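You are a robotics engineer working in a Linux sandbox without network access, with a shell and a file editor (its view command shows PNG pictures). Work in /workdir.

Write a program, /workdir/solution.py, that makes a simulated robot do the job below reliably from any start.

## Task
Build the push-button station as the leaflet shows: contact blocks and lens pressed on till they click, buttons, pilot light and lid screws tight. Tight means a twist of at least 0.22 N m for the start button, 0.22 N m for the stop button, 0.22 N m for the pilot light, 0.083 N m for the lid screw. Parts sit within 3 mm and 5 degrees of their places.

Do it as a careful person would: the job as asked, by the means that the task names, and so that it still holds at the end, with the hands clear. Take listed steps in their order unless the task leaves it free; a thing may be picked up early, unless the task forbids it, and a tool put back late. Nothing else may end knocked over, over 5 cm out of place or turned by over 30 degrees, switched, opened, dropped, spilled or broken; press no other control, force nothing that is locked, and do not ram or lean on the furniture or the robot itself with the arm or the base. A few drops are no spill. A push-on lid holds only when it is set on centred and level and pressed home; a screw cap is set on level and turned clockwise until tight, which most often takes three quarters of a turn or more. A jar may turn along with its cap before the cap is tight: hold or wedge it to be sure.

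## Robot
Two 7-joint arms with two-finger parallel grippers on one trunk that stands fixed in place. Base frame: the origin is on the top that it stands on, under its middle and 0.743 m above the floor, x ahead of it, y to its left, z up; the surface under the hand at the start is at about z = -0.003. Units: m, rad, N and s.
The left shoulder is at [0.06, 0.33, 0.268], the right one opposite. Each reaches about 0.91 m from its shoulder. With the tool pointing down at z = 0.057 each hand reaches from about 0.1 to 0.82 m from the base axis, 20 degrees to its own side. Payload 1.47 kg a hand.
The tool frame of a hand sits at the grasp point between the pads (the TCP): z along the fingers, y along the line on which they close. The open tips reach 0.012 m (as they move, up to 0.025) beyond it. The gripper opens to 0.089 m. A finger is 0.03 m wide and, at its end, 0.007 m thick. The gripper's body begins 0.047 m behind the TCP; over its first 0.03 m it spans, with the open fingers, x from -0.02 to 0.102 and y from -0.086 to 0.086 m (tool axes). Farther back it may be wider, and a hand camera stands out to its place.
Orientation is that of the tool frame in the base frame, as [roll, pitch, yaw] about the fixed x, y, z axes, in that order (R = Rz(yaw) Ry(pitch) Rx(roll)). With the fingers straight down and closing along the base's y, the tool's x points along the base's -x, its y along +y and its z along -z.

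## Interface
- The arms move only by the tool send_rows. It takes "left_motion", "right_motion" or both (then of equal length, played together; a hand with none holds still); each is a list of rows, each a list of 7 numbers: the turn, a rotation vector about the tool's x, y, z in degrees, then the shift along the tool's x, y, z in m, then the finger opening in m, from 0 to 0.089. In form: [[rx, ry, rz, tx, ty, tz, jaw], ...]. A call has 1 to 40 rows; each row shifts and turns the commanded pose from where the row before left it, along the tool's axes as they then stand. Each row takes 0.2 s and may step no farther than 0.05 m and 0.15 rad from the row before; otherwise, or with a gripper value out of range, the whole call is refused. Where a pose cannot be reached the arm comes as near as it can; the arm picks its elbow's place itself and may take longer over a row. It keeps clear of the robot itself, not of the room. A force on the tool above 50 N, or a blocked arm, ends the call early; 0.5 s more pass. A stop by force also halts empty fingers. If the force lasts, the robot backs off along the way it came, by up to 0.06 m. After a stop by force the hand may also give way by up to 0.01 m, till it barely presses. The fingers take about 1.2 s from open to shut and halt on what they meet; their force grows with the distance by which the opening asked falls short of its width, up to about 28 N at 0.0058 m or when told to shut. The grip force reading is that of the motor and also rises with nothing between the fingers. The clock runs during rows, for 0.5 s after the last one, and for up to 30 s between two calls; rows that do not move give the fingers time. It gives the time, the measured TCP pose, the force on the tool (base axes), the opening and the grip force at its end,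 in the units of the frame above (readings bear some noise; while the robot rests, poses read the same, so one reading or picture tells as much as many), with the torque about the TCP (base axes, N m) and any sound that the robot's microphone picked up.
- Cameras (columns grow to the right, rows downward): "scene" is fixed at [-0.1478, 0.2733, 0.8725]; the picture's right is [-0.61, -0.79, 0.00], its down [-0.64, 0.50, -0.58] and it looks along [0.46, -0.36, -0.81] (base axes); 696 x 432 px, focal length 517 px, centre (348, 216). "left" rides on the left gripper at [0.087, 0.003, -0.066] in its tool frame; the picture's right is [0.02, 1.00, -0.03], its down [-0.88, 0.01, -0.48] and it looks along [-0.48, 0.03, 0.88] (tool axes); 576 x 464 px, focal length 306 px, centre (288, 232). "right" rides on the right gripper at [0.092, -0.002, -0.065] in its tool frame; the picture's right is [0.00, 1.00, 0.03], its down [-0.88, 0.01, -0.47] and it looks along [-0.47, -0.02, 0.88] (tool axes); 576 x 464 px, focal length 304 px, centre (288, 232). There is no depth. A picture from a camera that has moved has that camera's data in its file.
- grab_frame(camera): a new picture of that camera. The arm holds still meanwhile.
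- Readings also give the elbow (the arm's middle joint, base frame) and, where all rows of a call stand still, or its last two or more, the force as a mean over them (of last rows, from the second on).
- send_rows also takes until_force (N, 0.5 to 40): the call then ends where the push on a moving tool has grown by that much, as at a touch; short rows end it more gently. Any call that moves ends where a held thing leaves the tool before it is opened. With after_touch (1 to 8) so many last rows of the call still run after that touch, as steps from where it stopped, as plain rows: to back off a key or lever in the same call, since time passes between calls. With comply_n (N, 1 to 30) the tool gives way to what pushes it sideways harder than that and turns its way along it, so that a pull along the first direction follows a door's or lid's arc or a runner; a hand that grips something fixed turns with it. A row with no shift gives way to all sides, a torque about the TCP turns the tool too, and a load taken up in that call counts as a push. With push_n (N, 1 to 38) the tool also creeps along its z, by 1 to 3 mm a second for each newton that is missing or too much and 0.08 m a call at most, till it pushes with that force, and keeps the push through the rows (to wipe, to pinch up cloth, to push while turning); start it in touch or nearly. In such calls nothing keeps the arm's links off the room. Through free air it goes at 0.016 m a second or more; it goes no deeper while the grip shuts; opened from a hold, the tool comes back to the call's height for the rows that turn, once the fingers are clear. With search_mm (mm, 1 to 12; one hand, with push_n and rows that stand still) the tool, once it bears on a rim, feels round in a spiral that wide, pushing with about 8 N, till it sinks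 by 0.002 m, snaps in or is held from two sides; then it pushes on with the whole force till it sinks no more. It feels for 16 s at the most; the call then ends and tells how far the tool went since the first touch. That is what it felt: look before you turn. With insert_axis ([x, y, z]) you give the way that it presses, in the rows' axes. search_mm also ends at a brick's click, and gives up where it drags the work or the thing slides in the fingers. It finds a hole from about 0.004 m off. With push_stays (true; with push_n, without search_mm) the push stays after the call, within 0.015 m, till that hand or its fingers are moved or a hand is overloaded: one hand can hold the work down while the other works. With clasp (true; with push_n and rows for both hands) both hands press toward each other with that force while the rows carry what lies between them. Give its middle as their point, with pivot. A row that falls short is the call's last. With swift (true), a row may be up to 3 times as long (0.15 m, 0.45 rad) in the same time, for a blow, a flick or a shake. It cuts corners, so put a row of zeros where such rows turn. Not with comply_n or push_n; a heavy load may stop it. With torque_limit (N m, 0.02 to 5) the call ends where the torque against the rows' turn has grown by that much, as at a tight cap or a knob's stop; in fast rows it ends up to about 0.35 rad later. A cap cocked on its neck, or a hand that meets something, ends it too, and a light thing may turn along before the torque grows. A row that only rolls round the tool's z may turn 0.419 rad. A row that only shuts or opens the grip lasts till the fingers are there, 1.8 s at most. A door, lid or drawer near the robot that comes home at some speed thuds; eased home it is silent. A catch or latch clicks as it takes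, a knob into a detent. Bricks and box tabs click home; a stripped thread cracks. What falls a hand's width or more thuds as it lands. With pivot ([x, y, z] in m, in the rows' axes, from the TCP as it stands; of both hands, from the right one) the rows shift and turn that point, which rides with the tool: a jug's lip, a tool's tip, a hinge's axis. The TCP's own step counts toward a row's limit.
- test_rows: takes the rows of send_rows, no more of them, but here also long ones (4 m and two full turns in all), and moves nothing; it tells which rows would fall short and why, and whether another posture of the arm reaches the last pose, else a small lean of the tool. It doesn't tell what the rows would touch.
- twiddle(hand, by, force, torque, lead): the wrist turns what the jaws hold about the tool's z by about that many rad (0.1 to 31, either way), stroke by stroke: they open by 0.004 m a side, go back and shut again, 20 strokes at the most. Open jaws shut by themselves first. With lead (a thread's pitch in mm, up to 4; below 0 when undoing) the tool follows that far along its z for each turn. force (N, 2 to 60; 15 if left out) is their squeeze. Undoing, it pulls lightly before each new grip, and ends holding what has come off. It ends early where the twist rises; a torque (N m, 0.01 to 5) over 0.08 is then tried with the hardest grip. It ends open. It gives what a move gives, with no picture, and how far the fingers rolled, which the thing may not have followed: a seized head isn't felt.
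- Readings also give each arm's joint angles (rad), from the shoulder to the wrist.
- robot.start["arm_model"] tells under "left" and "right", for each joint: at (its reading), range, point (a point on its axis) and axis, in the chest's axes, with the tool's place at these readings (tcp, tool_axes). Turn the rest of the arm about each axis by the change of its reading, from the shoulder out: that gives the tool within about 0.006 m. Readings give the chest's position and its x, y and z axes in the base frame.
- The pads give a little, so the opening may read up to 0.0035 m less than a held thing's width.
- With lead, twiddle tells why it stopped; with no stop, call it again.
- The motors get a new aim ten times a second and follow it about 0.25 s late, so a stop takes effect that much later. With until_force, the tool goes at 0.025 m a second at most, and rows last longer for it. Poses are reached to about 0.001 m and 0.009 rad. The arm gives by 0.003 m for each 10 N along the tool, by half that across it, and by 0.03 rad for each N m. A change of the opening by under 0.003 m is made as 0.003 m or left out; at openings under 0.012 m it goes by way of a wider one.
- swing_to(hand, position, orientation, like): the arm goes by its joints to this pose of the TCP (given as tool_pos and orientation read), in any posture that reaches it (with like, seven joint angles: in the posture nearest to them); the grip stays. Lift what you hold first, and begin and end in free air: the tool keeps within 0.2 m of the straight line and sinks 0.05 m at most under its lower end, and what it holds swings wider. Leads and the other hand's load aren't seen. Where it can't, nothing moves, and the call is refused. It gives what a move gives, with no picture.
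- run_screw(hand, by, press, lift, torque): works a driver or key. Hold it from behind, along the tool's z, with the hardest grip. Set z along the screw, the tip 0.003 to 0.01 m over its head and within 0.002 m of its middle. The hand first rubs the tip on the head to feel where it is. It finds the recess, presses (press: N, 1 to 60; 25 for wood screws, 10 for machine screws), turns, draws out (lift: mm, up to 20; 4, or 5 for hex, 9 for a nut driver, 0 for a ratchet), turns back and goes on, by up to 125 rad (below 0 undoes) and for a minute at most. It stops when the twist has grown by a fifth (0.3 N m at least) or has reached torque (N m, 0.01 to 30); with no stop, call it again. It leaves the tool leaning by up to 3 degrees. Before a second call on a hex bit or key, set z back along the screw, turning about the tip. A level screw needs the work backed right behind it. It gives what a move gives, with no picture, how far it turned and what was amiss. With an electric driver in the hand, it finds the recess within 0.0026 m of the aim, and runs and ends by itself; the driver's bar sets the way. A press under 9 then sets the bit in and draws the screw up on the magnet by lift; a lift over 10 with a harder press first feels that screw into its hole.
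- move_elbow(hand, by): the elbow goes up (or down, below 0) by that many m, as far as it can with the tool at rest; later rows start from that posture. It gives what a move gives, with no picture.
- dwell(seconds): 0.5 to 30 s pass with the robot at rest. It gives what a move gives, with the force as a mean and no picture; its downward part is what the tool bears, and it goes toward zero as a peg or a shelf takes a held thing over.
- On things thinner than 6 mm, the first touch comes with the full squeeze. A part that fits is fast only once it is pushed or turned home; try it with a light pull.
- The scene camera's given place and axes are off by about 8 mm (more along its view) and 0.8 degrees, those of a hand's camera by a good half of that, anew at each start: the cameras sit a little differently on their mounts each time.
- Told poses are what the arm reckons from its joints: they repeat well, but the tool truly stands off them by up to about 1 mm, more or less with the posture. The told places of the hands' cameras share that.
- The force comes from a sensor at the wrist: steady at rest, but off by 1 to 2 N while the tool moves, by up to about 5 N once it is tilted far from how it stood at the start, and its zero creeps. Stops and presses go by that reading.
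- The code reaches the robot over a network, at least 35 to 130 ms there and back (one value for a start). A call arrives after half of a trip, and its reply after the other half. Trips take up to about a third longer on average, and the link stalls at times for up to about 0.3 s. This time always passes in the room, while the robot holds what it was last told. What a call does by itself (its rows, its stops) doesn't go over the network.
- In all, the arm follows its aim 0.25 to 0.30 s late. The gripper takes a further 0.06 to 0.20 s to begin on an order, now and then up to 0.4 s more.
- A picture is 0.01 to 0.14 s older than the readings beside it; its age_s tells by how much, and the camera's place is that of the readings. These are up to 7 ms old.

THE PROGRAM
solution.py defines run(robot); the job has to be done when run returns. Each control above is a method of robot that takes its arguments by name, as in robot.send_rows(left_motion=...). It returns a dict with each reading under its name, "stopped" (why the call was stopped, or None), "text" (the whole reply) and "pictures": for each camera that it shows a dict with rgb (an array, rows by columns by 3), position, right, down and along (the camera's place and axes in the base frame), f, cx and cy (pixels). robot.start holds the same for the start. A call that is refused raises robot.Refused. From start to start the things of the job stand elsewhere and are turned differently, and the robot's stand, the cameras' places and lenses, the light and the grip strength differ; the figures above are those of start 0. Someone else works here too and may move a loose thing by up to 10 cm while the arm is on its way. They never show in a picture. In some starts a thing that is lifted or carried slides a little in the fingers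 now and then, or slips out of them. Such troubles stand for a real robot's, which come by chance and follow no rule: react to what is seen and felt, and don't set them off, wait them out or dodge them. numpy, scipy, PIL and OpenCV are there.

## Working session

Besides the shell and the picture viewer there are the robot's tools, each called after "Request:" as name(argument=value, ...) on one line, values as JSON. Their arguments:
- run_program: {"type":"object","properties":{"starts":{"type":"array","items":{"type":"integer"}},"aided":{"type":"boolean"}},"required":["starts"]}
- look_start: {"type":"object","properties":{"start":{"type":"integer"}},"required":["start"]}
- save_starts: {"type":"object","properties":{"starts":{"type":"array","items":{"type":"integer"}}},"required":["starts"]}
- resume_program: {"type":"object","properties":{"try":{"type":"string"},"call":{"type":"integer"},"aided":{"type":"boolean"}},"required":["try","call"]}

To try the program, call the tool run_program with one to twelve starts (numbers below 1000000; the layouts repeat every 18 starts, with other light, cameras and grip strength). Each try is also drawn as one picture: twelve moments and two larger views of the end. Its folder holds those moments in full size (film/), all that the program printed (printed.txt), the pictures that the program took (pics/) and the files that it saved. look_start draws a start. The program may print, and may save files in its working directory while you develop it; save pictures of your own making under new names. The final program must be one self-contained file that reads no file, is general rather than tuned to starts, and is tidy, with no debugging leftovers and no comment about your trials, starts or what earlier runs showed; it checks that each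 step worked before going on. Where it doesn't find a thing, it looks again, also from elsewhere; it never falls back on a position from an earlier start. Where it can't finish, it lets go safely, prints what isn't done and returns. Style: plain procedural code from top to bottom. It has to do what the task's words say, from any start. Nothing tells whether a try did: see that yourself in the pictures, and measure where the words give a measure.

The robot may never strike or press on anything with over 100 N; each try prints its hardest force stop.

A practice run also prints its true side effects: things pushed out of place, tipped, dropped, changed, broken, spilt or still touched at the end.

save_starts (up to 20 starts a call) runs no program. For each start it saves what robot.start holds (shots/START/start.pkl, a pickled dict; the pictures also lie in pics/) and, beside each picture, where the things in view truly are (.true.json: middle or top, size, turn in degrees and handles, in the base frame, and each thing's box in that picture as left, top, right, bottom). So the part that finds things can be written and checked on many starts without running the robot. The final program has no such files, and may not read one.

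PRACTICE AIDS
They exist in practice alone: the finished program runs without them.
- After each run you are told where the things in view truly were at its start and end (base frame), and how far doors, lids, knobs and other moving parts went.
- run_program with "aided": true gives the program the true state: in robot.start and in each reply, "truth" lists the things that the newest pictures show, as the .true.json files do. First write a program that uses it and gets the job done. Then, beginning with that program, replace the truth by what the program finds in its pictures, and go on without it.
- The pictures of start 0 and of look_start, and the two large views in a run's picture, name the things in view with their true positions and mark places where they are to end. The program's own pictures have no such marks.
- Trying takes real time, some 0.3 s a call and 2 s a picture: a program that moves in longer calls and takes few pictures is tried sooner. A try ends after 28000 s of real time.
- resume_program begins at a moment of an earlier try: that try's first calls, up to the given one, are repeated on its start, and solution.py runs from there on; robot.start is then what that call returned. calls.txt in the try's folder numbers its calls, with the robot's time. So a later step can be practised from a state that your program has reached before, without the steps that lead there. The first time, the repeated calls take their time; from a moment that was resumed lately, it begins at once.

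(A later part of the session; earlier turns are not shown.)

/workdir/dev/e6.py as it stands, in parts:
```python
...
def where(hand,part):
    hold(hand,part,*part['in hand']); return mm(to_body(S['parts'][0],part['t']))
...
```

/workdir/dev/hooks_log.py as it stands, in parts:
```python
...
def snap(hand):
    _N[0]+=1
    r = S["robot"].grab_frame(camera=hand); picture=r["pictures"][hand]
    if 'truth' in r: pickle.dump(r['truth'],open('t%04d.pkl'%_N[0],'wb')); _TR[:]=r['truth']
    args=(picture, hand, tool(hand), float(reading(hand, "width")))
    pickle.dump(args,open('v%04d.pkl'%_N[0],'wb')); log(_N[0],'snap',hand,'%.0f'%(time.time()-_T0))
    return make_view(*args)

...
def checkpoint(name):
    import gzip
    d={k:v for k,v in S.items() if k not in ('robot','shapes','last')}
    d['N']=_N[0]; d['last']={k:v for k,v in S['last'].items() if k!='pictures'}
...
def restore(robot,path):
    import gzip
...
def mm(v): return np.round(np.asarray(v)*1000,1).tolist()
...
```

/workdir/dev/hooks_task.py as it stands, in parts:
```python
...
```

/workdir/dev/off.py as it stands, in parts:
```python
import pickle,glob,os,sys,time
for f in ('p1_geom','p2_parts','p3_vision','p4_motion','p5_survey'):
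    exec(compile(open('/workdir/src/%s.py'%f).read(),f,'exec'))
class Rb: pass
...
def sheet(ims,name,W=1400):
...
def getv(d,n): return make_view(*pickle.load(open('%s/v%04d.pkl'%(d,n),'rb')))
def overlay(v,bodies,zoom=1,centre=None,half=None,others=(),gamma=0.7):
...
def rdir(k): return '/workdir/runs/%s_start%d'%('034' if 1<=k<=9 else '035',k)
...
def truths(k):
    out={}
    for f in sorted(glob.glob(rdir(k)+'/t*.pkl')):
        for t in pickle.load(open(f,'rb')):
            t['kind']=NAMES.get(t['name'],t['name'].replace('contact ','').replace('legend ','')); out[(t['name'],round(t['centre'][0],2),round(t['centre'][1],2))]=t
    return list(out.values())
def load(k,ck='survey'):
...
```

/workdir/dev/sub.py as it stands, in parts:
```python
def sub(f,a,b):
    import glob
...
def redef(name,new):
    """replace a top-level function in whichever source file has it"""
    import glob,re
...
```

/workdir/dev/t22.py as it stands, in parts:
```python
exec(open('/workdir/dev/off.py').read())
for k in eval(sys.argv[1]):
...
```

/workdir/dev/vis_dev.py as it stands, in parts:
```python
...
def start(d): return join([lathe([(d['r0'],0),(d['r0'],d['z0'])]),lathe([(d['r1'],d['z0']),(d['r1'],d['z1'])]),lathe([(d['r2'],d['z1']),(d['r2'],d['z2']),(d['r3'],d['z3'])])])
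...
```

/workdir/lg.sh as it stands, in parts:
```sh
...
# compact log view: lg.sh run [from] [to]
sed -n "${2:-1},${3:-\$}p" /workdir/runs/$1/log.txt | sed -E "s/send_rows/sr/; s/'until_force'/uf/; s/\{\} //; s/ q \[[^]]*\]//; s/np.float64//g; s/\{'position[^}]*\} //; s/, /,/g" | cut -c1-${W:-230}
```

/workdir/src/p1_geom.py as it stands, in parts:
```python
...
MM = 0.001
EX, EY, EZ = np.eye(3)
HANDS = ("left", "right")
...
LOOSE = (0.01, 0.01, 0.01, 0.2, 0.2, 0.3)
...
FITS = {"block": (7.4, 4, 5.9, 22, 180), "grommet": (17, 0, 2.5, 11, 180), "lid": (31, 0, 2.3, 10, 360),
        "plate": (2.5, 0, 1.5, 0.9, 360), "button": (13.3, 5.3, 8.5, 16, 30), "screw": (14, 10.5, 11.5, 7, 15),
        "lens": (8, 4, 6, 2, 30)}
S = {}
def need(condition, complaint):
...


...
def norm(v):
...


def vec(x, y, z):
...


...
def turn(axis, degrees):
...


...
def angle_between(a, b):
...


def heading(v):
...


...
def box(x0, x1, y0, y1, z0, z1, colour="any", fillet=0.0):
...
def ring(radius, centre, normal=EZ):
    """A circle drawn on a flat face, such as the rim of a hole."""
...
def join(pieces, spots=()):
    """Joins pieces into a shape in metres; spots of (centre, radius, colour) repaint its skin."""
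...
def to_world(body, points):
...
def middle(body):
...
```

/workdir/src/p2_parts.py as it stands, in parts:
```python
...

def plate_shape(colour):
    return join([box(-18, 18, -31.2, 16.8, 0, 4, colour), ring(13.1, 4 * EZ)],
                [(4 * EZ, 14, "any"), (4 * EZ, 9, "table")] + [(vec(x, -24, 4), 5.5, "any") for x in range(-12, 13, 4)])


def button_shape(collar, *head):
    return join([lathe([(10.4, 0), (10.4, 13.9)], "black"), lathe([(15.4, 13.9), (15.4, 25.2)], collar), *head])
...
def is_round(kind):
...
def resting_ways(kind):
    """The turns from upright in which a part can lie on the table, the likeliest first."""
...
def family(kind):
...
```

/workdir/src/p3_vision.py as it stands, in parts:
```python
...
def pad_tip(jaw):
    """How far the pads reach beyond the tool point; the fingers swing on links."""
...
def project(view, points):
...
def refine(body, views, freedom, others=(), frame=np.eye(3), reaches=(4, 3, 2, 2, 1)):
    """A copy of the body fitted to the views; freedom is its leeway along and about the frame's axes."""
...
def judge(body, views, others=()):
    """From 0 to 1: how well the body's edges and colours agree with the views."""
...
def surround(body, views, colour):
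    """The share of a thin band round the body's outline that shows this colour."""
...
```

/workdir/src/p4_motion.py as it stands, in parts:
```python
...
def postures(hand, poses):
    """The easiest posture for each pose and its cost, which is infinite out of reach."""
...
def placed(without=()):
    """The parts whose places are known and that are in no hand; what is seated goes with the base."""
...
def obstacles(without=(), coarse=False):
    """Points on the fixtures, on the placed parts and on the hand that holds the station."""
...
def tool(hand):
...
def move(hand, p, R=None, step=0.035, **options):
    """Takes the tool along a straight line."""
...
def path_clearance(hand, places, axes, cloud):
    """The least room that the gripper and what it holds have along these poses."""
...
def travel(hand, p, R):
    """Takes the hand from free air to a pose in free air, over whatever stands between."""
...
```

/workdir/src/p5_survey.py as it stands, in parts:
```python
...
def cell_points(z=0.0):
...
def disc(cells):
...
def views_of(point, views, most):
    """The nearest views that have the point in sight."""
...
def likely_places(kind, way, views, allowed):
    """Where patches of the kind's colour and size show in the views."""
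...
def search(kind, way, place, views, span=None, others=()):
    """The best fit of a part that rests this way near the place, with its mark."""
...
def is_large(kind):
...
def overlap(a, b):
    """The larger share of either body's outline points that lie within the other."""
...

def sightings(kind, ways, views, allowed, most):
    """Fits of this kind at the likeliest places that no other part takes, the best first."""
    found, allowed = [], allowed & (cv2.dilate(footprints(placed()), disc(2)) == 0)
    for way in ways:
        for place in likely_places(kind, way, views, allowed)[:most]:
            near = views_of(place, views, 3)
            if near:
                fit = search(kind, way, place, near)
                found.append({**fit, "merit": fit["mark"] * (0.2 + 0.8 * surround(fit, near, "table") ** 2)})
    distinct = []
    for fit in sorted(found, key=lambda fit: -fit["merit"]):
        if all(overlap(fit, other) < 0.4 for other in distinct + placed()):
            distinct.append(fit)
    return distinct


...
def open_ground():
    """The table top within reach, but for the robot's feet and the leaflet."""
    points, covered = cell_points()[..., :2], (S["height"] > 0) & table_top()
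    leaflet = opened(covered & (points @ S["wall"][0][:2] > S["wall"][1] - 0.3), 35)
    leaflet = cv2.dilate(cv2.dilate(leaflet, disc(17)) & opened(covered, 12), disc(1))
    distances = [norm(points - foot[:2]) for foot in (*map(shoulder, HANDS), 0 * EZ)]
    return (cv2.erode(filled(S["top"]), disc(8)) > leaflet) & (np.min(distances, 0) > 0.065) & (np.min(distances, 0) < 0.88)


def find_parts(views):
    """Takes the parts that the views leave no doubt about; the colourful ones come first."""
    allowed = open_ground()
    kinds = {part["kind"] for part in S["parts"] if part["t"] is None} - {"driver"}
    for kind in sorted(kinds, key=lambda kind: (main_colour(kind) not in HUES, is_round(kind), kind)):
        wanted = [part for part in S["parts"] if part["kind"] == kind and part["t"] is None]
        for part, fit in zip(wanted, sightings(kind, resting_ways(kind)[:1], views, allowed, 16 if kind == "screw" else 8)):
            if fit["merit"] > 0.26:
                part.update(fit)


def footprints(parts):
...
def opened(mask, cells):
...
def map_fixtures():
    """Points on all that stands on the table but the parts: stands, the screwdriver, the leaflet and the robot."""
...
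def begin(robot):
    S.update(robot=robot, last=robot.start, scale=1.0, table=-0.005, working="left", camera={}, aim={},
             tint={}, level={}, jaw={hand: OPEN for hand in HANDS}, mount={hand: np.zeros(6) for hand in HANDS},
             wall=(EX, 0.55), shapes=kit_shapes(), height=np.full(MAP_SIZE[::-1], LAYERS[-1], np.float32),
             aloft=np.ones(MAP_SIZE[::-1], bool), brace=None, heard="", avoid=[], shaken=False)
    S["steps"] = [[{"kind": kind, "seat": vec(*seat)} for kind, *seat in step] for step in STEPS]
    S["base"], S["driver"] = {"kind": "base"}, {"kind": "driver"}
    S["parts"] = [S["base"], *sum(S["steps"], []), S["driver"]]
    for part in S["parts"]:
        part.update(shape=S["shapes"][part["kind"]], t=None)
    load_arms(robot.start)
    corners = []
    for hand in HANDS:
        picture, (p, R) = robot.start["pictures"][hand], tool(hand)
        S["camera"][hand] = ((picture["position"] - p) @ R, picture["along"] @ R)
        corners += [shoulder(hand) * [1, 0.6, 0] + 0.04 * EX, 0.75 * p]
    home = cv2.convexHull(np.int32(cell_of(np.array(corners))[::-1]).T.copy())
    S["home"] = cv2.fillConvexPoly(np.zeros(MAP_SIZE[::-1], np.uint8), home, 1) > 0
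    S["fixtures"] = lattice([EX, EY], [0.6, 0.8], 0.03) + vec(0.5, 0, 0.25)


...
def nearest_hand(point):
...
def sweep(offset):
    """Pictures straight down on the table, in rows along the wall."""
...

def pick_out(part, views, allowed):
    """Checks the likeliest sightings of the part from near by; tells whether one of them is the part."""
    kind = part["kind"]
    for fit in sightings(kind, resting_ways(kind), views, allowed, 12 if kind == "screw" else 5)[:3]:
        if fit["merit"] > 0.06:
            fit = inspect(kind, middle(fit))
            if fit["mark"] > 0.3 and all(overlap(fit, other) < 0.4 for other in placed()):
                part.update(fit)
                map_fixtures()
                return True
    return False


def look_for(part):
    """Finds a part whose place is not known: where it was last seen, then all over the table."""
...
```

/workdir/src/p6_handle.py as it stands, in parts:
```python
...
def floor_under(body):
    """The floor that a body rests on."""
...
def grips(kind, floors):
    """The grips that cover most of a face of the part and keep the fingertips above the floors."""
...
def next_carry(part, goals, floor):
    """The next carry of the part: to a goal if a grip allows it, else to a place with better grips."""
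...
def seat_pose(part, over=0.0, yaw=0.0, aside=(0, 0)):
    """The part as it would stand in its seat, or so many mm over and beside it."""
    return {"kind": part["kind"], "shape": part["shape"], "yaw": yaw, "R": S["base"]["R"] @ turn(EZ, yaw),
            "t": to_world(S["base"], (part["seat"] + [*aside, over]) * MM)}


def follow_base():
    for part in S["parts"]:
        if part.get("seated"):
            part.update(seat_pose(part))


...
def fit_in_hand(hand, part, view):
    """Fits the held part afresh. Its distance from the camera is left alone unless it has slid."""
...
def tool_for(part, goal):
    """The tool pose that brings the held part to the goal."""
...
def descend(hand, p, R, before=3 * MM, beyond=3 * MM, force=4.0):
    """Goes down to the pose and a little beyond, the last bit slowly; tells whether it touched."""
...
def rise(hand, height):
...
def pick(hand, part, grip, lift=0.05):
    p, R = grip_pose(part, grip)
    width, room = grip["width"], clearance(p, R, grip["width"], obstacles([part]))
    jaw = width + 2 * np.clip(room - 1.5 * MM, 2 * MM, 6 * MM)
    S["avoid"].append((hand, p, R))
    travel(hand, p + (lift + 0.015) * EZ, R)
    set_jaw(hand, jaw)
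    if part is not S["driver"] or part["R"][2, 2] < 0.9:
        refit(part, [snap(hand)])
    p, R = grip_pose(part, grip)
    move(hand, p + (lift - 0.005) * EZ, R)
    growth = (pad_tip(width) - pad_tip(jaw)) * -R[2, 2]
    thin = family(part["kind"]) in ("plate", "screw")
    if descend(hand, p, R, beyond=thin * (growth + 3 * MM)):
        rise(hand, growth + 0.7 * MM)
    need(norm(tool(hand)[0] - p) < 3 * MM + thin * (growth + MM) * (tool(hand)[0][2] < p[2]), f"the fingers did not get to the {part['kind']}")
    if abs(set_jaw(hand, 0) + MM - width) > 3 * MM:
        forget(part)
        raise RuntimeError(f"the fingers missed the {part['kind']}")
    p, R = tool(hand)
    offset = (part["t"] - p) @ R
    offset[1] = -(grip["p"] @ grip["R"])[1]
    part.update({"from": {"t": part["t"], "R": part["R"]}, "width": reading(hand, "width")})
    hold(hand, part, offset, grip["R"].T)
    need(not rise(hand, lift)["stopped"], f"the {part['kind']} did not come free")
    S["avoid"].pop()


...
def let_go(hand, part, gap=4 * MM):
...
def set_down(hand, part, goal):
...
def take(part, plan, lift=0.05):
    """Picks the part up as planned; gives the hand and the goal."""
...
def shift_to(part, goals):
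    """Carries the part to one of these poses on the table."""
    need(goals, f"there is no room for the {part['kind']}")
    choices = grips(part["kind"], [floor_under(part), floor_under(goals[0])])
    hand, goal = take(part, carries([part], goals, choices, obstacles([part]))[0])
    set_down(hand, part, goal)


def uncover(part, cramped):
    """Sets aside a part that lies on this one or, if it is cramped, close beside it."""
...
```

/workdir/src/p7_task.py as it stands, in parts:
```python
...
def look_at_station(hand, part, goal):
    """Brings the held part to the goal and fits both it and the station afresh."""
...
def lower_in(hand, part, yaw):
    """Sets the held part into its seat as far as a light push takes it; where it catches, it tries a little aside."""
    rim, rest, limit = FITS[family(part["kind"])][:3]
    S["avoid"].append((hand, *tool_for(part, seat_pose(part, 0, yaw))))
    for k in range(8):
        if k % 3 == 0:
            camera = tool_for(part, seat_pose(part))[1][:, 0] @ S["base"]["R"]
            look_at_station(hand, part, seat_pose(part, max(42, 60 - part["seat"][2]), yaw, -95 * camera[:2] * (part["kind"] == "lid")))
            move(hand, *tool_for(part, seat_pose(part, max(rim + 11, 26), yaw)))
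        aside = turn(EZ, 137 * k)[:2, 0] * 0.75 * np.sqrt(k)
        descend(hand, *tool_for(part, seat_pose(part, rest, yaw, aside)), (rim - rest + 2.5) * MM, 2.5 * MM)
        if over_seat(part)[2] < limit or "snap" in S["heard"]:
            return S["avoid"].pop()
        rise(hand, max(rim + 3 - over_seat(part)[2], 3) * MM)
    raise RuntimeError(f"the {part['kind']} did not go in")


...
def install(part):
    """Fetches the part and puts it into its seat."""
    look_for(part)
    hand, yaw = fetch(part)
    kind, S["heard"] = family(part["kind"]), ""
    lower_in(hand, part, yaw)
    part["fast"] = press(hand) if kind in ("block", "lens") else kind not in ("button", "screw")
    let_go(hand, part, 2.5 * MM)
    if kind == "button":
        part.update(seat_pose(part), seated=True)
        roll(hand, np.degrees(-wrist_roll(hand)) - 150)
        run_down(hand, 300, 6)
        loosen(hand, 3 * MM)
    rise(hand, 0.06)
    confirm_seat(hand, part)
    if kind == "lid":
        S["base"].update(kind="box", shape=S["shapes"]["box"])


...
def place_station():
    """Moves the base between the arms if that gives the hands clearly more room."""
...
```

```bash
    return np.vstack([np.vstack([halves, halves * [1, -1, 1]]) @ R.T + p, balls.reshape(-1, 3)])


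def braces(hand):
    """The ways in which this hand can hold the station by one of its ends."""
    width, found = 58.2 * MM * S["scale"], []
    for end in (-1, 1):
        for lean, height in ((-25, 32), (-35, 37), (-45, 44), (-52, 50), (70, 36)):
            R = pointing_down(90 - 90 * end, lean)
            grip = {"p": vec(86 * end, 0, height) * MM * S["scale"] - R[:, 2] * pad_tip(width), "R": R, "width": width + 0.014}
            cost = grip_costs(hand, [grip], [S["base"]], obstacles([S["base"]]))[0, 0] + abs(lean) / 60
            if np.isfinite(cost):
                q = postures(hand, [grip_pose(S["base"], grip)])[0][0]
                found.append({**grip, "hand": hand, "cost": cost, "cloud": arm_cloud(hand, q, width)})
    return found


def brace(jobs):
    """Holds the station for one of the jobs, each a hand and the poses that it has to take; gives the job's number."""
    release()
    options, cloud, plans = {hand: braces(other_hand(hand)) for hand in {job[0] for job in jobs}}, obstacles([S["base"]]), []
    for number, (hand, poses) in enumerate(jobs):
        qs, costs = postures(hand, poses)
        if np.isfinite(costs).mean() > 0.8 and min(clearance(p, R, 0.045, cloud) for p, R in poses) > 5 * MM:
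            for option in options[hand]:
                room = min(min(clearance(p, R, 0.045, option["cloud"]), arm_clearance(hand, q, option["cloud"]))
                           for q, (p, R) in zip(qs, poses))
                plans += [(np.sort(costs)[len(costs) * 2 // 3] + option["cost"] + 0.03 / room, number, option)] if room > 4 * MM else []
    need(plans, "the station cannot be held")
    _, number, option = min(plans, key=lambda plan: plan[0])
    hand, (p, R) = option["hand"], grip_pose(S["base"], option)
    back = 0.06 * unit(0.5 * EZ - R[:, 2])
    S["avoid"].append((hand, p, R))
    travel(hand, p + back, R)
    set_jaw(hand, option["width"] + 4 * MM)
    refit(S["base"], [snap(hand)])
    S["brace"] = {**option, "back": back}
    need(not move(hand, *grip_pose(S["base"], option), step=0.01, until_force=8)["stopped"], "the holding hand met something")
    need(abs(set_jaw(hand, 0) - 57 * MM * S["scale"]) < 4 * MM, "the holding hand missed the station")
    S["avoid"].pop()
    return number


def release():
    """Lets go of the station and clears the holding hand away."""
    if S["brace"]:
        hand, back = S["brace"]["hand"], S["brace"]["back"]
        park(other_hand(hand))
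        work_with(hand)
        S["brace"] = None
        loosen(hand, 8 * MM)
        move(hand, tool(hand)[0] + back, step=0.015)


# ---------------------------------------------------------------- tightening

def wrist_roll(hand):
    """The last joint's angle, counted the way that tightens."""
    arm = S["arm"][hand]
    return reading(hand, "joint angles")[6] * np.sign(arm["axis"][6] @ arm["R"][:, 2])


def roll(hand, degrees, step=23.0, rest=0, **options):
    count = int(abs(degrees) // step) + 1
    p, R = aim(hand)
    S["aim"][hand] = p, R @ turn(EZ, degrees)
    jaw = S["jaw"][hand]
    return send(hand, [[0, 0, degrees / count, 0, 0, 0, jaw]] * count + [[0] * 6 + [jaw]] * rest, **options)


def run_down(hand, span, strokes):
    """Turns the button between the fingers till it resists, and keeps hold; gives the last stroke's turn."""
    place, start = tool(hand)[0], wrist_roll(hand)
    for stroke in range(strokes):
        if stroke:
            loosen(hand, 3 * MM)
            roll(hand, np.degrees(start - wrist_roll(hand)))
        set_jaw(hand, 0)
        move(hand, place - 3 * MM * EZ)
        stopped = roll(hand, span, 12, torque_limit=0.08)["stopped"]
        place[2] = tool(hand)[0][2]
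        move(hand, place)
        if stopped:
            break
    return np.degrees(wrist_roll(hand) - start)


def wring(hand, zero, torque, rate, span):
    """Turns on in small steps till the twist reaches the torque; gives the greatest twist felt."""
    twist = greatest = 0.0
    while greatest < torque and span > 0:
        step = np.clip((torque - twist) / rate, 2.5, 9)
        roll(hand, step, rest=3)
        twist = reading(hand, "wrist_torque")[2] - zero
        greatest, span = max(greatest, twist), span - step
    return greatest


def tighten_button(part):
    width, _, foot = grip_faces(part["kind"], EZ)[0][1:4]
    width, hands = width * MM * S["scale"], [hand for hand in HANDS for _ in range(12)]
    choices = grips_from_above(max(foot - 3, 17) * MM * S["scale"], width, range(0, 360, 30)) * 2
    strokes = [[(p, R @ turn(EZ, angle)) for angle in (0, 40, 80)] for p, R in (grip_pose(part, grip) for grip in choices)]
    number = brace(list(zip(hands, strokes)))
    hand = hands[number]
    p, R = reach_over(hand, part, choices[number], width + 9 * MM)
    need(not descend(hand, p, R, beyond=0), f"the fingers did not get to the {part['kind']}")
    hold_still(hand, 3)
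    zero, start = reading(hand, "wrist_torque")[2], wrist_roll(hand)
    for _ in range(18):
        need(abs(set_jaw(hand, 0) + MM - width) < 3 * MM, f"the fingers missed the {part['kind']}")
        move(hand, p - 2 * MM * EZ)
        twist = wring(hand, zero, 0.31, 0.008, 75)
        roll(hand, -np.degrees(0.06 * twist))
        move(hand, p)
        loosen(hand, 3 * MM)
        if twist > 0.25:
            break
        roll(hand, np.degrees(start - wrist_roll(hand)))
    rise(hand, 0.06)
    need(twist > 0.25, f"the {part['kind']} did not get tight")
    part["fast"] = True


def find_driver():
    """Finds the screwdriver in its stand, with the hand that is to take it."""
    driver = S["driver"]
    for again in (False, True):
        if again:
            views = sweep(0.04)
            S["handles"] = likely_places("driver", np.eye(3), views, open_ground() & (cv2.dilate(footprints(placed()), disc(15)) == 0))
        for place in S["handles"][:2]:
            views = close_ups(nearest_hand(place), vec(*place[:2], S["table"] + 0.15), 0.22, (-28, -14, 0))
            foot = vec(*place[:2], S["table"])
            stand = [{"shape": join([box(-18, 18, -18, 18, -9, 70)]), "R": np.eye(3), "t": foot}]
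            fits = [refine({**driver, "R": turn(EZ, yaw), "t": foot + 7 * MM * EZ}, views, LOOSE, stand,
                           reaches=(16, 12, 8, 6, 4, 3, 2, 2)) for yaw in range(0, 180, 45)]
            fit = max(fits, key=lambda fit: judge(fit, views, stand))
            if judge(fit, views, stand) > 0.35:
                driver.update(fit)
                S["stand"], S["handles"] = dict(fit), [middle(fit)]
                return map_fixtures()
    raise RuntimeError("the screwdriver was not found")


def stow_driver():
    """Puts the screwdriver back into its stand, from the hand or from where it fell."""
    driver, stand = S["driver"], S["stand"]
    goal, over = driver.get("from"), stand["R"][:, 2] * 0.082 * S["scale"]
    if "held" not in driver:
        look_for(driver)
        if driver["R"][2, 2] > 0.9:
            return
        goals = [{**stand, "R": stand["R"] @ turn(EZ, yaw)} for yaw in range(0, 360, 20)]
        while "cost" in (goal := take(driver, next_carry(driver, goals, (EZ, 0.09)))[1]):
            set_down(driver["held"], driver, goal)
        driver["from"] = goal
    hand = driver["held"]
    travel(hand, *tool_for(driver, {**goal, "t": goal["t"] + over}))
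    fit_in_hand(hand, driver, snap(hand))
    p, R = tool_for(driver, goal)
    move(hand, p + 0.92 * over, R)
    move(hand, p - 0.04 * over, R, step=5 * MM, until_force=6)
    need(norm(tool(hand)[0] - p) < 0.02, "the screwdriver did not go into its stand")
    let_go(hand, driver, 6 * MM)
    rise(hand, 0.08)


def drive(hand, screw, yaw):
    """Runs a screw in with the held screwdriver and makes sure of its twist."""
    driver = S["driver"]
    for _ in range(6):
        driver["seat"] = screw["seat"] + 17.6 * EZ
        look_at_station(hand, driver, seat_pose(driver, 24, yaw))
        move(hand, *tool_for(driver, seat_pose(driver, 8.5, yaw)), step=0.01, until_force=5)
        hold_still(hand, 3)
        zero = reading(hand, "wrist_torque")[2]
        stopped = command("run_screw", hand=hand, by=40, press=10, lift=4, torque=0.11)["stopped"]
        if stopped and over_seat(driver)[2] < 1.5:
            hold_still(hand, 5, push_n=14)
            screw["fast"] = wring(hand, zero, 0.14, 0.005, 40) > 0.11
            hold_still(hand, 5, push_n=1)
        rise(hand, 0.02)
        if screw["fast"]:
            return
    raise RuntimeError("a screw did not get tight")


def tighten_screws(screws):
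    driver, loose = S["driver"], [screw for screw in screws if not screw["fast"]]
    if "stand" in S:
        stow_driver()
    if not loose:
        return
    find_driver()
    hand, width = S["working"], 30.3 * MM * S["scale"]
    choices = grips_from_above(0.141 * S["scale"], width, range(0, 360, 90))
    costs = grip_costs(hand, choices, [driver, {**driver, "t": driver["t"] + 0.08 * EZ}], obstacles([driver])).sum(1) + [0, 1, 0, 1]
    need(np.isfinite(costs.min()), "the screwdriver is out of reach")
    turns = range(0, 360, 30)
    circles = [[(seat_pose(screw, 17.6)["t"] + choices[0]["p"], S["base"]["R"] @ turn(EZ, yaw) @ choices[costs.argmin()]["R"])
                for yaw in turns] for screw in loose]
    brace([(hand, sum(circles, []))])
    work_with(hand)
    pick(hand, driver, choices[costs.argmin()], 0.08 * S["scale"])
    for screw, circle in zip(loose, circles):
        drive(hand, screw, turns[postures(hand, circle)[1].argmin()])
    stow_driver()


# ---------------------------------------------------------------- the job

def back_off():
    """After a setback: puts back what the working hand holds and takes both hands into free air."""
    hand = S["working"]
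    held = [part for part in S["parts"] if "held" in part]
    if not S["brace"] or S["brace"]["hand"] != hand:
        if not held and S["jaw"][hand] == 0:
            loosen(hand)
        move(hand, tool(hand)[0] + 0.05 * EZ * (tool(hand)[0][2] < 0.3), step=0.01)
    for part in held:
        stow_driver() if part is S["driver"] and part["from"]["R"][2, 2] > 0.9 else set_down(hand, part, part["from"])
    release()


def attempt(action, *arguments):
    """Tries the action; after a setback it says why, backs off and gives False."""
    try:
        if S["shaken"]:
            back_off()
        S["shaken"] = False
        if "hint" in S["base"]:
            look_for(S["base"])
            follow_base()
        action(*arguments)
    except (RuntimeError, S["robot"].Refused) as setback:
        print("Setback:", setback)
        S["shaken"] = True
    return not S["shaken"]


def see_to(action, parts, state, tries=6):
    """Works through the parts till each has reached the state."""
    for _ in range(tries):
        for part in parts:
            for _ in range(2):
                if not part.get(state) and not attempt(action, part):
                    part["setbacks"] = part.get("setbacks", 0) + 1
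    need(all(part.get(state) for part in parts), "a step failed again and again")


def build():
    survey()
    for parts in S["steps"]:
        kind = family(parts[0]["kind"])
        if kind in ("block", "grommet", "lid"):
            attempt(place_station) or attempt(place_station)
        see_to(install, parts, "seated", 4)
        if kind == "screw":
            need(any(attempt(tighten_screws, parts) for _ in range(4)), "the screwdriver's work failed again and again")
        else:
            see_to(tighten_button if kind == "button" else press_home, parts, "fast", 2)
        release()


def run(robot):
    begin(robot)
    try:
        build()
    except (RuntimeError, robot.Refused) as reason:
        print("Stopped:", reason)
    any(attempt(park, S["working"]) for _ in range(2))
    undone = [part["kind"] for part in S["parts"][1:-1] if not (part.get("seated") and part["fast"])]
    print("Not done: " + ", ".join(undone) if undone else "The station is built.")
E
sed -i 's/brace=None, heard="", avoid=\[\])/brace=None, heard="", avoid=[], shaken=False)/' src/p5_survey.py
cat > dev/hooks_task.py <<'E'

def _wrap(name,before=None,after=None):
    f=globals()[name]
    def g(*a,**k):
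        st=before(*a,**k) if before else None; t=time.process_time()
        r=f(*a,**k)
        if after: after(r,st,time.process_time()-t,*a,**k)
        return r
    g.__name__=name; globals()[name]=g
def _deg(R): return np.degrees(rotvec(R)).round(1).tolist()
_print=print
def print(*a): _print('[%d]'%_N[0],*a); log('!!',*a)
_wrap('convincing',after=lambda r,st,t,fit: r or note('UNCONVINCING',fit['kind'],round(fit['mark'],2)))
_wrap('refit',lambda p,v:dict(p),lambda r,st,t,p,v:note('refit',p['kind'],mm(p['t']-st['t']),_deg(p['R']@st['R'].T)[2],round(p['mark'],2)))
_wrap('fit_in_hand',lambda h,p,v:dict(p),lambda r,st,t,h,p,v:note('inhand',p['kind'],mm((middle(p)-middle(st))@tool(h)[1]),_deg(p['in hand'][1]@st['in hand'][1].T),round(judge(p,[v]),2)))
_wrap('next_carry',after=lambda r,st,t,p,*a:note('plancpu %.1f'%t))
_wrap('take',lambda p,pl,*a:note('take',p['kind'],round(pl[0],2),*([pl[1],mm(middle(p)),'grip',mm(pl[2]['p']),'w',mm(pl[2]['width']),'lean',round(angle_between(grip_pose(p,pl[2])[1][:,2],-EZ)),round(angle_between(grip_pose(pl[3],pl[2])[1][:,2],-EZ)),'to',pl[3].get('yaw',mm(pl[3]['t']))] if pl[1] else [])))
_wrap('over_seat',after=lambda r,st,t,p,b=None:note('over',p['kind'],r.round(1).tolist(),'seen' if b else ''))
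def _sw(r,st,t,p,v): note('sits',p['kind'],bool(r),len(v),round(judge(refine(seat_pose(p,0 if p['kind']!='screw' else 4),v,(2*MM,2*MM,MM,.02,.02,.03),in_sight_of(p)),v,in_sight_of(p)),2))
_wrap('sits_well',after=_sw)
_wrap('inspect',after=lambda r,st,t,k,pl,*a:note('inspect',k,mm(pl),round(r['mark'],2),*([mm(middle(r)),r['R'][2].round(2).tolist()] if 't' in r else []),'cpu %.1f'%t))
_wrap('brace',after=lambda r,st,t,j:note('brace',S['brace']['hand'],mm(S['brace']['p']),round(S['brace']['cost'],2),r,'cpu %.1f'%t))
_wrap('wring',after=lambda r,st,t,*a:note('wring',round(r,3)))
_wrap('survey',after=lambda *a:(show_parts(),pickle.dump(S['robot'].start,open('start.pkl','wb'))))
def _att(action,*a):
    if action.__name__!='calibrate': checkpoint(str(_N[0]))
    log('==',action.__name__,a[0]['kind'] if a and isinstance(a[0],dict) else '','cpu %.0f'%time.process_time())
_wrap('attempt',_att)
E
python - <<'E'
s=open('/workdir/dev/hooks_log.py').read()
a=s.index('def checkpoint'); b=s.index('def mm(')
s=s[:a]+'''class _P(pickle.Pickler):
    def persistent_id(self,o):
        if isinstance(o,dict):
            for k,v in S['shapes'].items():
                if v is o: return k
class _U(pickle.Unpickler):
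    def persistent_load(self,k): return S['shapes'][k]
def checkpoint(name):
    import gzip
    d={k:v for k,v in S.items() if k not in ('robot','shapes','last')}
    d['N']=_N[0]; d['last']={k:v for k,v in S['last'].items() if k!='pictures'}
    with gzip.open('ck_%s.gz'%name,'wb',1) as f: _P(f).dump(d)
    log('CHECKPOINT',_N[0])
def restore(robot,path):
    import gzip
    S['shapes']=S.get('shapes') or kit_shapes(); d=_U(gzip.open(path,'rb')).load(); _N[0]=d.pop('N'); S.pop('stand',None); S.update(d); S['robot']=robot; S['aim']={}
    if robot: S['last']={**S['last'],**robot.start}
'''+s[b:]
s=s.replace("_LOG=open('log.txt','w')","_LOG=globals().get('_LOG') or open('log.txt','w')")
s=s.replace('''        log(_N[0],control,'REFUSED',e); raise
''','''        log(_N[0],control,'REFUSED',e); raise
    except RuntimeError as e:
        r=S['last']; log(_N[0],control,'LOST',r['stopped'],r.get('heard'),[(mm(r[h+'_tool_pos']),r[h+'_width']) for h in HANDS]); raise
''')
open('/workdir/dev/hooks_log.py','w').write(s)
E
cat > mk.sh <<'E'
#!/bin/bash
cd /workdir; cat src/p[1-9]*.py dev/hooks_log.py dev/hooks_task.py "$@" > solution.py; python -m pyflakes solution.py 2>/dev/null | head; python -c "import ast;ast.parse(open('solution.py').read())"
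E
./mk.sh; python -c "import pyflakes" ; grep -n "robot\"\].start" src/*.py; grep -n "Refused\|REFUSED" runs/0{09,34,35}*/calls.txt | head -3; grep -l REFUSED runs/*/log.txt | head -3
```

```text
src/p5_survey.py:320:    centre = np.mean([S["robot"].start[f"{hand}_tool_pos"] for hand in HANDS], 0) @ along
runs/013_start0/log.txt
runs/014_start0/log.txtTraceback (most recent call last):
  File "<string>", line 1, in <module>
    import pyflakes
ModuleNotFoundError: No module named 'pyflakes'
```

```bash
cd /workdir && export OMP_NUM_THREADS=1 OPENBLAS_NUM_THREADS=1 && python - <<'E'
exec(open('dev/sub.py').read())
sub('p5','''    centre = np.mean([S["robot"].start[f"{hand}_tool_pos"] for hand in HANDS], 0) @ along
''','''    centre = S["ahead"] @ along
''')
sub('p5','''    home = cv2.convexHull(''','''    S["ahead"] = (tool("left")[0] + tool("right")[0]) / 2
    home = cv2.convexHull(''')
sub('p6','''        if part.get("seated"):
            part.update(seat_pose(part))''','''        if part.get("seated") and S["base"]["t"] is not None:
            part.update(seat_pose(part))''')
sub('p6','''    growth = (pad_tip(width) - pad_tip(jaw)) * -R[2, 2]
    thin = family(part["kind"]) in ("plate", "screw")
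    if descend(hand, p, R, beyond=thin * (growth + 3 * MM)):
        rise(hand, growth + 0.7 * MM)
    need(norm(tool(hand)[0] - p) < 3 * MM + thin * (growth + MM) * (tool(hand)[0][2] < p[2]), f"the fingers did not get to the {part['kind']}")
''','''    growth, thin = (pad_tip(jaw) - pad_tip(width)) * R[2, 2], family(part["kind"]) in ("plate", "screw")
    if descend(hand, p, R, growth + 3 * MM, thin * (growth + 3.5 * MM)):
        move(hand, vec(*p[:2], tool(hand)[0][2] + growth + 0.7 * MM), R)
        part["t"] = part["t"] + EZ * thin * np.clip(tool(hand)[0][2] - p[2], -2 * MM, 1.5 * MM)
    elif thin:
        move(hand, p, R)
    need(norm(tool(hand)[0] - p) < 3.5 * MM, f"the fingers did not get to the {part['kind']}")
''')
sub('p7','''    for k in range(8):
        if k % 3 == 0:
            camera = tool_for(part, seat_pose(part))[1][:, 0] @ S["base"]["R"]
            look_at_station(hand, part, seat_pose(part, max(42, 60 - part["seat"][2]), yaw, -95 * camera[:2] * (part["kind"] == "lid")))
''','''    lookout = seat_pose(part, max(42, 60 - part["seat"][2]), yaw)
    if part["kind"] == "lid":
        sides = [seat_pose(part, 50, yaw, (0, y)) for y in (-95, 95)]
        poses, cloud = [tool_for(part, side) for side in sides], obstacles(coarse=True)
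        lookout = sides[np.argmin(postures(hand, poses)[1] - [100 * path_clearance(hand, [p], [R], cloud) for p, R in poses])]
    for k in range(8):
        if k % 3 == 0:
            look_at_station(hand, part, lookout)
''')
redef('find_driver','''
def spot_driver(places):
    """Looks for the screwdriver in its stand at these places; tells whether it is there."""
    for place in places[:2]:
        foot = vec(*place[:2], S["table"])
        views = close_ups(nearest_hand(foot), foot + 0.15 * EZ, 0.22, (-28, -14, 0))
        stand = [{"shape": join([box(-18, 18, -18, 18, -9, 70)]), "R": np.eye(3), "t": foot}]
        fits = [refine({**S["driver"], "R": turn(EZ, yaw), "t": foot + 7 * MM * EZ}, views, LOOSE, stand,
                       reaches=(16, 12, 8, 6, 4, 3, 2, 2)) for yaw in range(0, 180, 45)]
        fit = max(fits, key=lambda fit: judge(fit, views, stand))
        if judge(fit, views, stand) > 0.35:
            S["stand"], S["handles"] = {"t": fit["t"], "R": fit["R"]}, [middle(fit)]
            S["driver"].update(S["stand"])
            map_fixtures()
            return True
    return False


def find_driver():
    """Makes sure that the screwdriver stands in its stand, and where."""
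    driver = S["driver"]
    if spot_driver(S["handles"]):
        return
    if "from" in driver:
        look_for(driver)
        goals = [{**S["stand"], "R": S["stand"]["R"] @ turn(EZ, yaw), "yaw": yaw} for yaw in range(0, 360, 20)]
        hand, yaw = fetch(driver, goals, 90)
        stow_driver(hand, goals[yaw // 20])
    else:
        clear = open_ground() & (cv2.dilate(footprints(placed([driver])), disc(15)) == 0)
        S["handles"] = likely_places("driver", np.eye(3), sweep(0.04), clear)
    need(spot_driver(S["handles"]), "the screwdriver was not found")
''')
redef('stow_driver','''
def stow_driver(hand, goal):
    driver, over = S["driver"], goal["R"][:, 2] * 0.082 * S["scale"]
    travel(hand, *tool_for(driver, {**goal, "t": goal["t"] + over}))
    fit_in_hand(hand, driver, snap(hand))
    p, R = tool_for(driver, goal)
    move(hand, p + 0.92 * over, R)
    move(hand, p - 0.04 * over, R, step=5 * MM, until_force=6)
    need(norm(tool(hand)[0] - p) < 0.02, "the screwdriver did not go into its stand")
    let_go(hand, driver, 6 * MM)
    del driver["from"]
    rise(hand, 0.08)
''')
sub('p7','''    if "stand" in S:
        stow_driver()
    if not loose:
        return
    find_driver()
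''','''    find_driver()
    if not loose:
        return
''')
sub('p7','''argmin()])
    stow_driver()
''','''argmin()])
    stow_driver(hand, driver["from"])
''')
sub('p7','''        stow_driver() if part is S["driver"] and part["from"]["R"][2, 2] > 0.9 else set_down(hand, part, part["from"])
''','''        if part is S["driver"] and part["from"]["R"][2, 2] > 0.9:
            stow_driver(hand, part["from"])
        else:
            set_down(hand, part, part["from"])
''')
redef('fetch','''
def fetch(part, goals, floor):
    """Gets the part into a hand with a grip that suits one of the goals; gives the hand and that goal's turn."""
    uncover(part, False)
    for _ in range(6):
        plan = next_carry(part, goals, (EZ, floor * MM * S["scale"]))
        if not np.isfinite(plan[0]):
            uncover(part, True)
        hand, goal = take(part, plan)
        if "yaw" in goal:
            return hand, goal["yaw"]
        set_down(hand, part, goal)
    raise RuntimeError(f"no grip of the {part['kind']} suits its seat")
''')
sub('p7','''    hand, yaw = fetch(part)
    kind, S["heard"] = family(part["kind"]), ""
''','''    kind = family(part["kind"])
    floor, symmetry = FITS[kind][3:]
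    hand, yaw = fetch(part, [{**seat_pose(part, 8 * (kind == "screw"), yaw), "yaw": yaw} for yaw in range(0, 360, symmetry)], floor)
    S["heard"] = ""
''')
sub('p6','''"shape": part["shape"], "yaw": yaw, "R"''','''"shape": part["shape"], "R"''')
s=open('dev/off.py').read()
s=s.replace("('p1_geom','p2_parts','p3_vision','p4_motion','p5_survey')","('p1_geom','p2_parts','p3_vision','p4_motion','p5_survey','p6_handle','p7_task')")
s+='''
def load_new(k):
    """old survey checkpoint -> new structure"""
    S.clear(); r=Rb(); r.Refused=KeyError; r.start=pickle.load(open(rdir(k)+'/start.pkl','rb')); begin(r); P=S['parts']; sh=S['shapes']
    vs,cl=load(k); old=S['parts']; S['parts']=P; S['shapes']=sh
    for p in P:
        for o in old:
            if o['kind']==p['kind'] and not o.get('used') and o['t'] is not None: o['used']=1; p.update(t=o['t'],R=o['R'],mark=o['mark']); break
    return vs,cl
_s=open('/workdir/dev/hooks_log.py').read(); _N=[0]
exec(_s[_s.index('class _P'):_s.index('def mm(')])
def log(*a): pass
def ck(run,n): restore(None,'/workdir/runs/%s/ck_%s.gz'%(run,n))
def gv(run,n): return getv('/workdir/runs/'+run,n)
'''
open('dev/off.py','w').write(s)
E
mkdir -p dev/st; cat > dev/t23.py <<'E'
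exec(open('/workdir/dev/off.py').read()); os.chdir('/workdir/dev/st')
for k in eval(sys.argv[1]):
    vs,cl=load_new(k); T=truths(k)
    for p in S['parts']:
        if not is_large(p['kind']): p['t']=None
    find_parts(vs); o=[]
    def close_ups(hand,place,*a): return [v for v in cl if norm(project(v,place)-v['mid'])<25] or views_of(place,vs,3)
    for p in reversed(S['parts'][:-1]):
        if p['t'] is None:
            ok=pick_out(p,vs,open_ground()); o.append((p['kind'],)+((round(p['mark'],2),len(close_ups(0,middle(p))),mm(middle(p)),round(angle_between(p['R'][2],EZ))) if ok else ())+([(mm(t['centre']),t['tilt']) for t in T if t['kind']==p['kind']],))
    map_fixtures(); checkpoint(str(k)); print(k,str(o).replace('np.float64',''))
E
(python dev/t23.py "range(9)" & python dev/t23.py "range(9,18)"; wait) 2>&1 | sort -n
```

```text
0 [('pilot button', (0.52), 3, [158.7, -406.1, 16.6], 0, [([159.0, -406.0, 13.0], 0)])]
1 [('white grommet', (0.39), 1, [516.9, 239.2, 5.0], 90, [([109.0, 250.0, 5.0], 0)])]
2 []
3 []
4 []
5 []
6 []
7 [('stop button', (0.47), 3, [486.2, -347.6, 12.1], 80, [([487.0, -348.0, 12.0], 80)])]
8 [('white grommet', (0.32), 3, [470.4, -53.1, 6.2], 0, [([470.0, -52.0, 6.0], 0)]), ('black grommet', (0.35), 3, [401.4, 219.9, 4.4], 90, [([402.0, 221.0, 6.0], 0)])]
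9 []
10 []
11 []
12 [('green plate', (0.48), 3, [220.8, -391.7, -3.5], 0, [([219.0, -392.0, 5.0], 18)])]
13 [('lens', (0.64), 3, [351.6, -43.0, 0.1], 0, [([351.0, -43.0, -1.0], 0)]), ('green plate', [([357.0, -39.0, -6.0], 0)])]
14 []
15 [('screw', (0.37), 1, [463.9, -81.6, -0.5], 80, [])]
16 []
17 []
```

```bash
cd /workdir && export OMP_NUM_THREADS=1 OPENBLAS_NUM_THREADS=1 && python - <<'E'
exec(open('dev/sub.py').read())
redef('plate_shape','''
def plate_shape(colour):
    bars = [box(*sides, 0, 4)[0][0] for sides in ((-18, -12, -12, 12), (12, 18, -12, 12), (-18, 18, 12, 16.8), (-18, 18, -31.2, -12))]
    return join([(bars, *box(-18, 18, -31.2, 16.8, 0, 4, colour)[1:]), ring(13.1, 4 * EZ)],
                [(4 * EZ, 14, "any"), (4 * EZ, 9, "table")] + [(vec(x, -24, 4), 5.5, "any") for x in range(-12, 13, 4)])
''')
sub('p6','''    choices = grips(part["kind"], [floor_under(part), floor_under(goals[0])])
''','''    up, height = floor_under(part)
    choices = sum((grips(part["kind"], [(up, height + more), floor_under(goals[0])]) for more in (0, 4.5 * MM)), [])
''')
E
cat > /tmp/a.py <<'E'
exec(open('/workdir/dev/off.py').read())
ims=[]
for k,p in ((1,vec(.517,.239,0)),(12,vec(.219,-.392,0.005)),(13,vec(.355,-.04,0)),(17,vec(.244,-.056,0))):
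    vs,cl=load_new(k); restore(None,'/workdir/dev/st/ck_%d.gz'%k)
    for v in views_of(p,vs+cl,3): ims.append(overlay(v,placed(),2,p,65))
sheet(ims,'a',1560)
E
python /tmp/a.py
```

```text
(no output)
```

View /workdir/v/a.png

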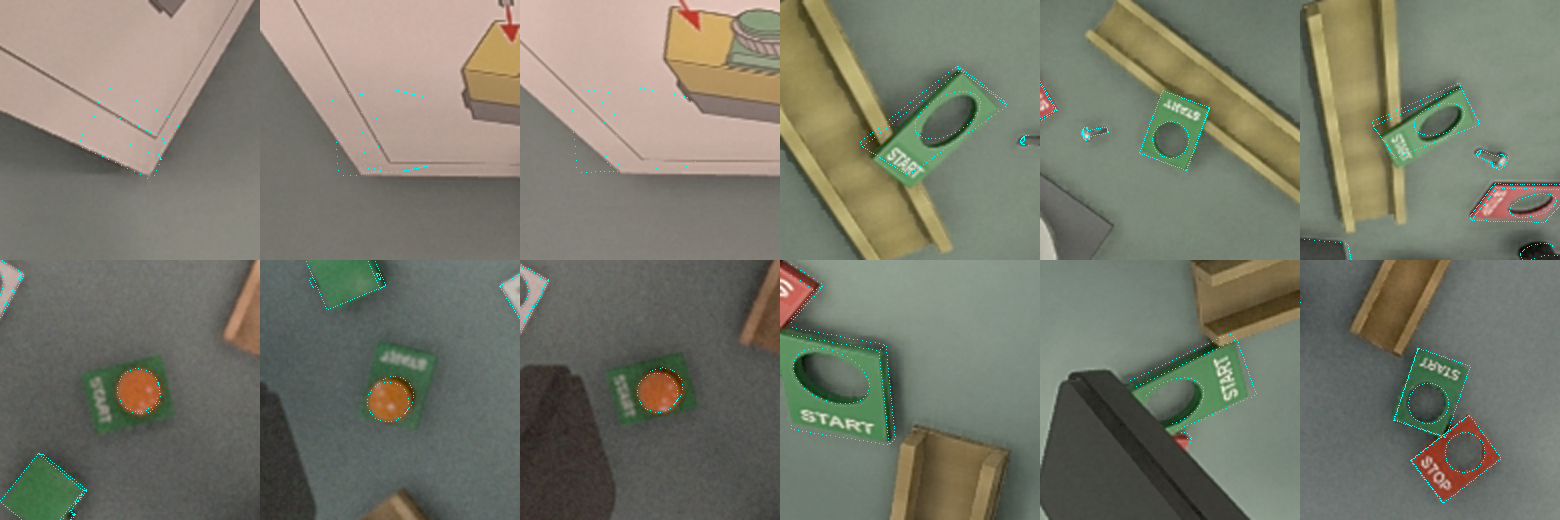

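```bash
cd /workdir && export OMP_NUM_THREADS=1 OPENBLAS_NUM_THREADS=1 && python - <<'E'
exec(open('dev/sub.py').read())
sub('p5','opened(covered, 12), disc(1))','opened(covered, 12), disc(7))')
sub('p5','''            if fit["merit"] > 0.26:
''','''            if fit["merit"] > max(0.26, 0.85 * fit["mark"] * (family(kind) == "plate")):
''')
sub('p5','''                fit = search(kind, way, place, near)
                found.append({**fit, "merit": fit["mark"] * (0.2 + 0.8 * surround(fit, near, "table") ** 2)})
''','''                found.append(rated(search(kind, way, place, near), near))
''')
sub('p5','''def sightings(''','''def rated(fit, views):
    """The fit with its merit, which is its mark less what other things right beside it make doubtful."""
    return {**fit, "merit": fit["mark"] * (0.2 + 0.8 * surround(fit, views, "table") ** 2)}


def sightings(''')
redef('inspect','''
def propped(fit, views, others):
    """Fits near this one in which the part lies on or against something."""
    tips = [np.eye(3)] + [turn(turn(EZ, k) @ np.cross(EZ, fit["R"][:, 1] + 0.01 * EX), 14) for k in range(0, 360, 90)]
    found, centre = [], middle(fit)
    for tip in tips[:1 if is_round(fit["kind"]) else 5]:
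        body = {**fit, "R": tip @ fit["R"], "t": centre + tip @ (fit["t"] - centre) + 5 * MM * EZ}
        body = refine(body, views, LOOSE, others, reaches=(12, 10, 8, 6, 4, 3, 2, 2))
        tilted = angle_between(body["R"][2], fit["R"][2]) > 3.5 and (fit["kind"] == "driver" or not is_round(fit["kind"]))
        if to_world(body, body["shape"]["cloud"])[:, 2].min() - S["table"] > (-2.5 if tilted else 2.5) * MM:
            found.append({**body, "mark": judge(body, views, others) - 0.05})
    return found


def inspect(kind, place):
    """The best fit, in close-ups, of a part of this kind near the place; None if there is no view of it."""
    hand, distance = nearest_hand(place), 0.24 if is_large(kind) or kind == "driver" else 0.17
    views = close_ups(hand, place, distance) or close_ups(hand, place, distance + 0.1, (14, 28, -14, 42))
    others = [part for part in placed() if norm(middle(part) - place) < 0.12]
    near, fits = norm((cell_points() - place)[..., :2]) < 0.03, []
    for way in resting_ways(kind) if views else []:
        fit = search(kind, way, [*likely_places(kind, way, views, near), place][0], views, others=others)
        fits += [fit] + propped(fit, views, others)
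    return rated(max(fits, key=lambda fit: fit["mark"]), views) if fits else None
''')
redef('pick_out','''
def pick_out(part, views, allowed):
    """Checks the likeliest sightings of the part from near by and takes the best, if it convinces."""
    kind, fits = part["kind"], []
    for sighting in sightings(kind, resting_ways(kind), views, allowed, 12 if kind == "screw" else 5)[:3]:
        if sighting["merit"] > 0.06 and all(fit["merit"] < 0.3 and fit["mark"] < 0.5 for fit in fits):
            fit = inspect(kind, middle(sighting))
            if fit and fit["mark"] > 0.3 and all(overlap(fit, other) < 0.4 for other in placed()):
                fits.append(fit)
    if fits:
        part.update(max(fits, key=lambda fit: fit["mark"] + fit["merit"]))
        map_fixtures()
''')
sub('/workdir/dev/t23.py',"ok=pick_out(p,vs,open_ground());","pick_out(p,vs,open_ground()); ok=p['t'] is not None;")
E
(python dev/t23.py "range(9)" & python dev/t23.py "range(9,18)"; wait) 2>&1 | sort -n | grep -v '^[0-9]* \[\]'
cat > dev/t24.py <<'E'
exec(open('/workdir/dev/off.py').read())
def work_with(h): S['working']=h
def pick(hand,part,grip,lift=0): pass
_take=take
def take(part,plan,lift=0):
    N[0]+=1
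    if plan[0]>6 or part['kind'] in('base','screw'): o.append('%s:%.1f%s'%(part['kind'],plan[0],(plan[1] or '-')[0]))
    return _take(part,plan)
def set_down(hand,part,goal):
    part.update(t=goal['t'],R=goal['R']); follow_base()
    if part is S['base']: o.append('->(%.0f,%.0f,%.0f)'%(*part['t'][:2]*1000,heading(part['R'][:,0])))
def stop(*a): raise StopIteration
travel=stop
for k in eval(sys.argv[1]):
    restore(None,'/workdir/dev/st/ck_%d.gz'%k); b=S['base']; o=['(%.0f,%.0f,%.0f)'%(*b['t'][:2]*1000,heading(b['R'][:,0]))]; t=time.time(); N=[0]
    for parts in S['steps']:
        kind=family(parts[0]['kind'])
        if kind in ('block','grommet','lid'):
            try: place_station()
            except RuntimeError as e: o.append('!'+str(e))
        for part in parts:
            floor,sym=FITS[kind][3:]
            try: need(part['t'] is not None,'none'); fetch(part,[{**seat_pose(part,8*(kind=='screw'),y),'yaw':y} for y in range(0,360,sym)],floor)
            except RuntimeError as e: o.append('!'+str(e))
            part.update(seat_pose(part),seated=True)
        if kind=='button':
            for part in parts:
                try: tighten_button(part)
                except StopIteration: S['avoid'].pop()
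                except RuntimeError as e: o.append('!'+part['kind']+str(e))
    print(k,'%.0fs'%(time.time()-t),N[0],*o)
E
(python dev/t24.py "range(9)" & python dev/t24.py "range(9,18)"; wait) 2>&1 | sort -n
```

```text
0 [('pilot button', (0.53), 3, [158.7, -406.1, 16.6], 0, [([159.0, -406.0, 13.0], 0)])]
1 [('white grommet', (0.46), 2, [21.2, 724.1, 1.7], 0, [([109.0, 250.0, 5.0], 0)])]
2 [('white plate', (0.78), 3, [295.2, -389.5, 1.6], 0, [([296.0, -389.0, 1.0], 0)])]
6 [('white plate', (0.76), 3, [64.9, -234.1, -2.7], 0, [([65.0, -234.0, -2.0], 0)])]
7 [('stop button', (0.47), 3, [486.2, -347.6, 12.1], 80, [([487.0, -348.0, 12.0], 80)])]
8 [('white grommet', (0.32), 3, [470.4, -53.1, 6.2], 0, [([470.0, -52.0, 6.0], 0)]), ('black grommet', (0.35), 3, [401.4, 219.9, 4.4], 90, [([402.0, 221.0, 6.0], 0)])]
10 [('green plate', (0.42), 3, [357.5, -395.4, -7.9], 180, [([359.0, -395.0, -8.0], 0)])]
12 [('red plate', (0.66), 3, [171.2, -290.2, -3.7], 180, [([170.0, -290.0, -3.0], 0)]), ('green plate', (0.61), 3, [220.3, -392.7, 2.4], 18, [([219.0, -392.0, 5.0], 18)])]
13 [('lens', (0.64), 3, [351.6, -43.0, 0.1], 0, [([351.0, -43.0, -1.0], 0)]), ('green plate', (0.38), 3, [357.5, -38.4, -5.7], 0, [([357.0, -39.0, -6.0], 0)])]
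15 [('screw', (0.37), 1, [463.9, -81.6, -0.5], 80, []), ('white plate', (0.66), 3, [274.9, -344.5, -2.2], 180, [([275.0, -345.0, -2.0], 0)]), ('red plate', (0.7), 3, [220.6, -95.4, -2.2], 180, [([221.0, -96.0, -2.0], 0)])]
17 [('red plate', (0.71), 3, [206.5, -24.4, -2.1], 180, [([206.0, -24.0, -1.0], 0)]), ('green plate', (0.6), 3, [244.3, -53.9, -0.5], 175, [([244.0, -54.0, 1.0], 5)])]
Still running in the background as job /tmp/bash_jobs.1000/772060e631bc (pid 3868).
```

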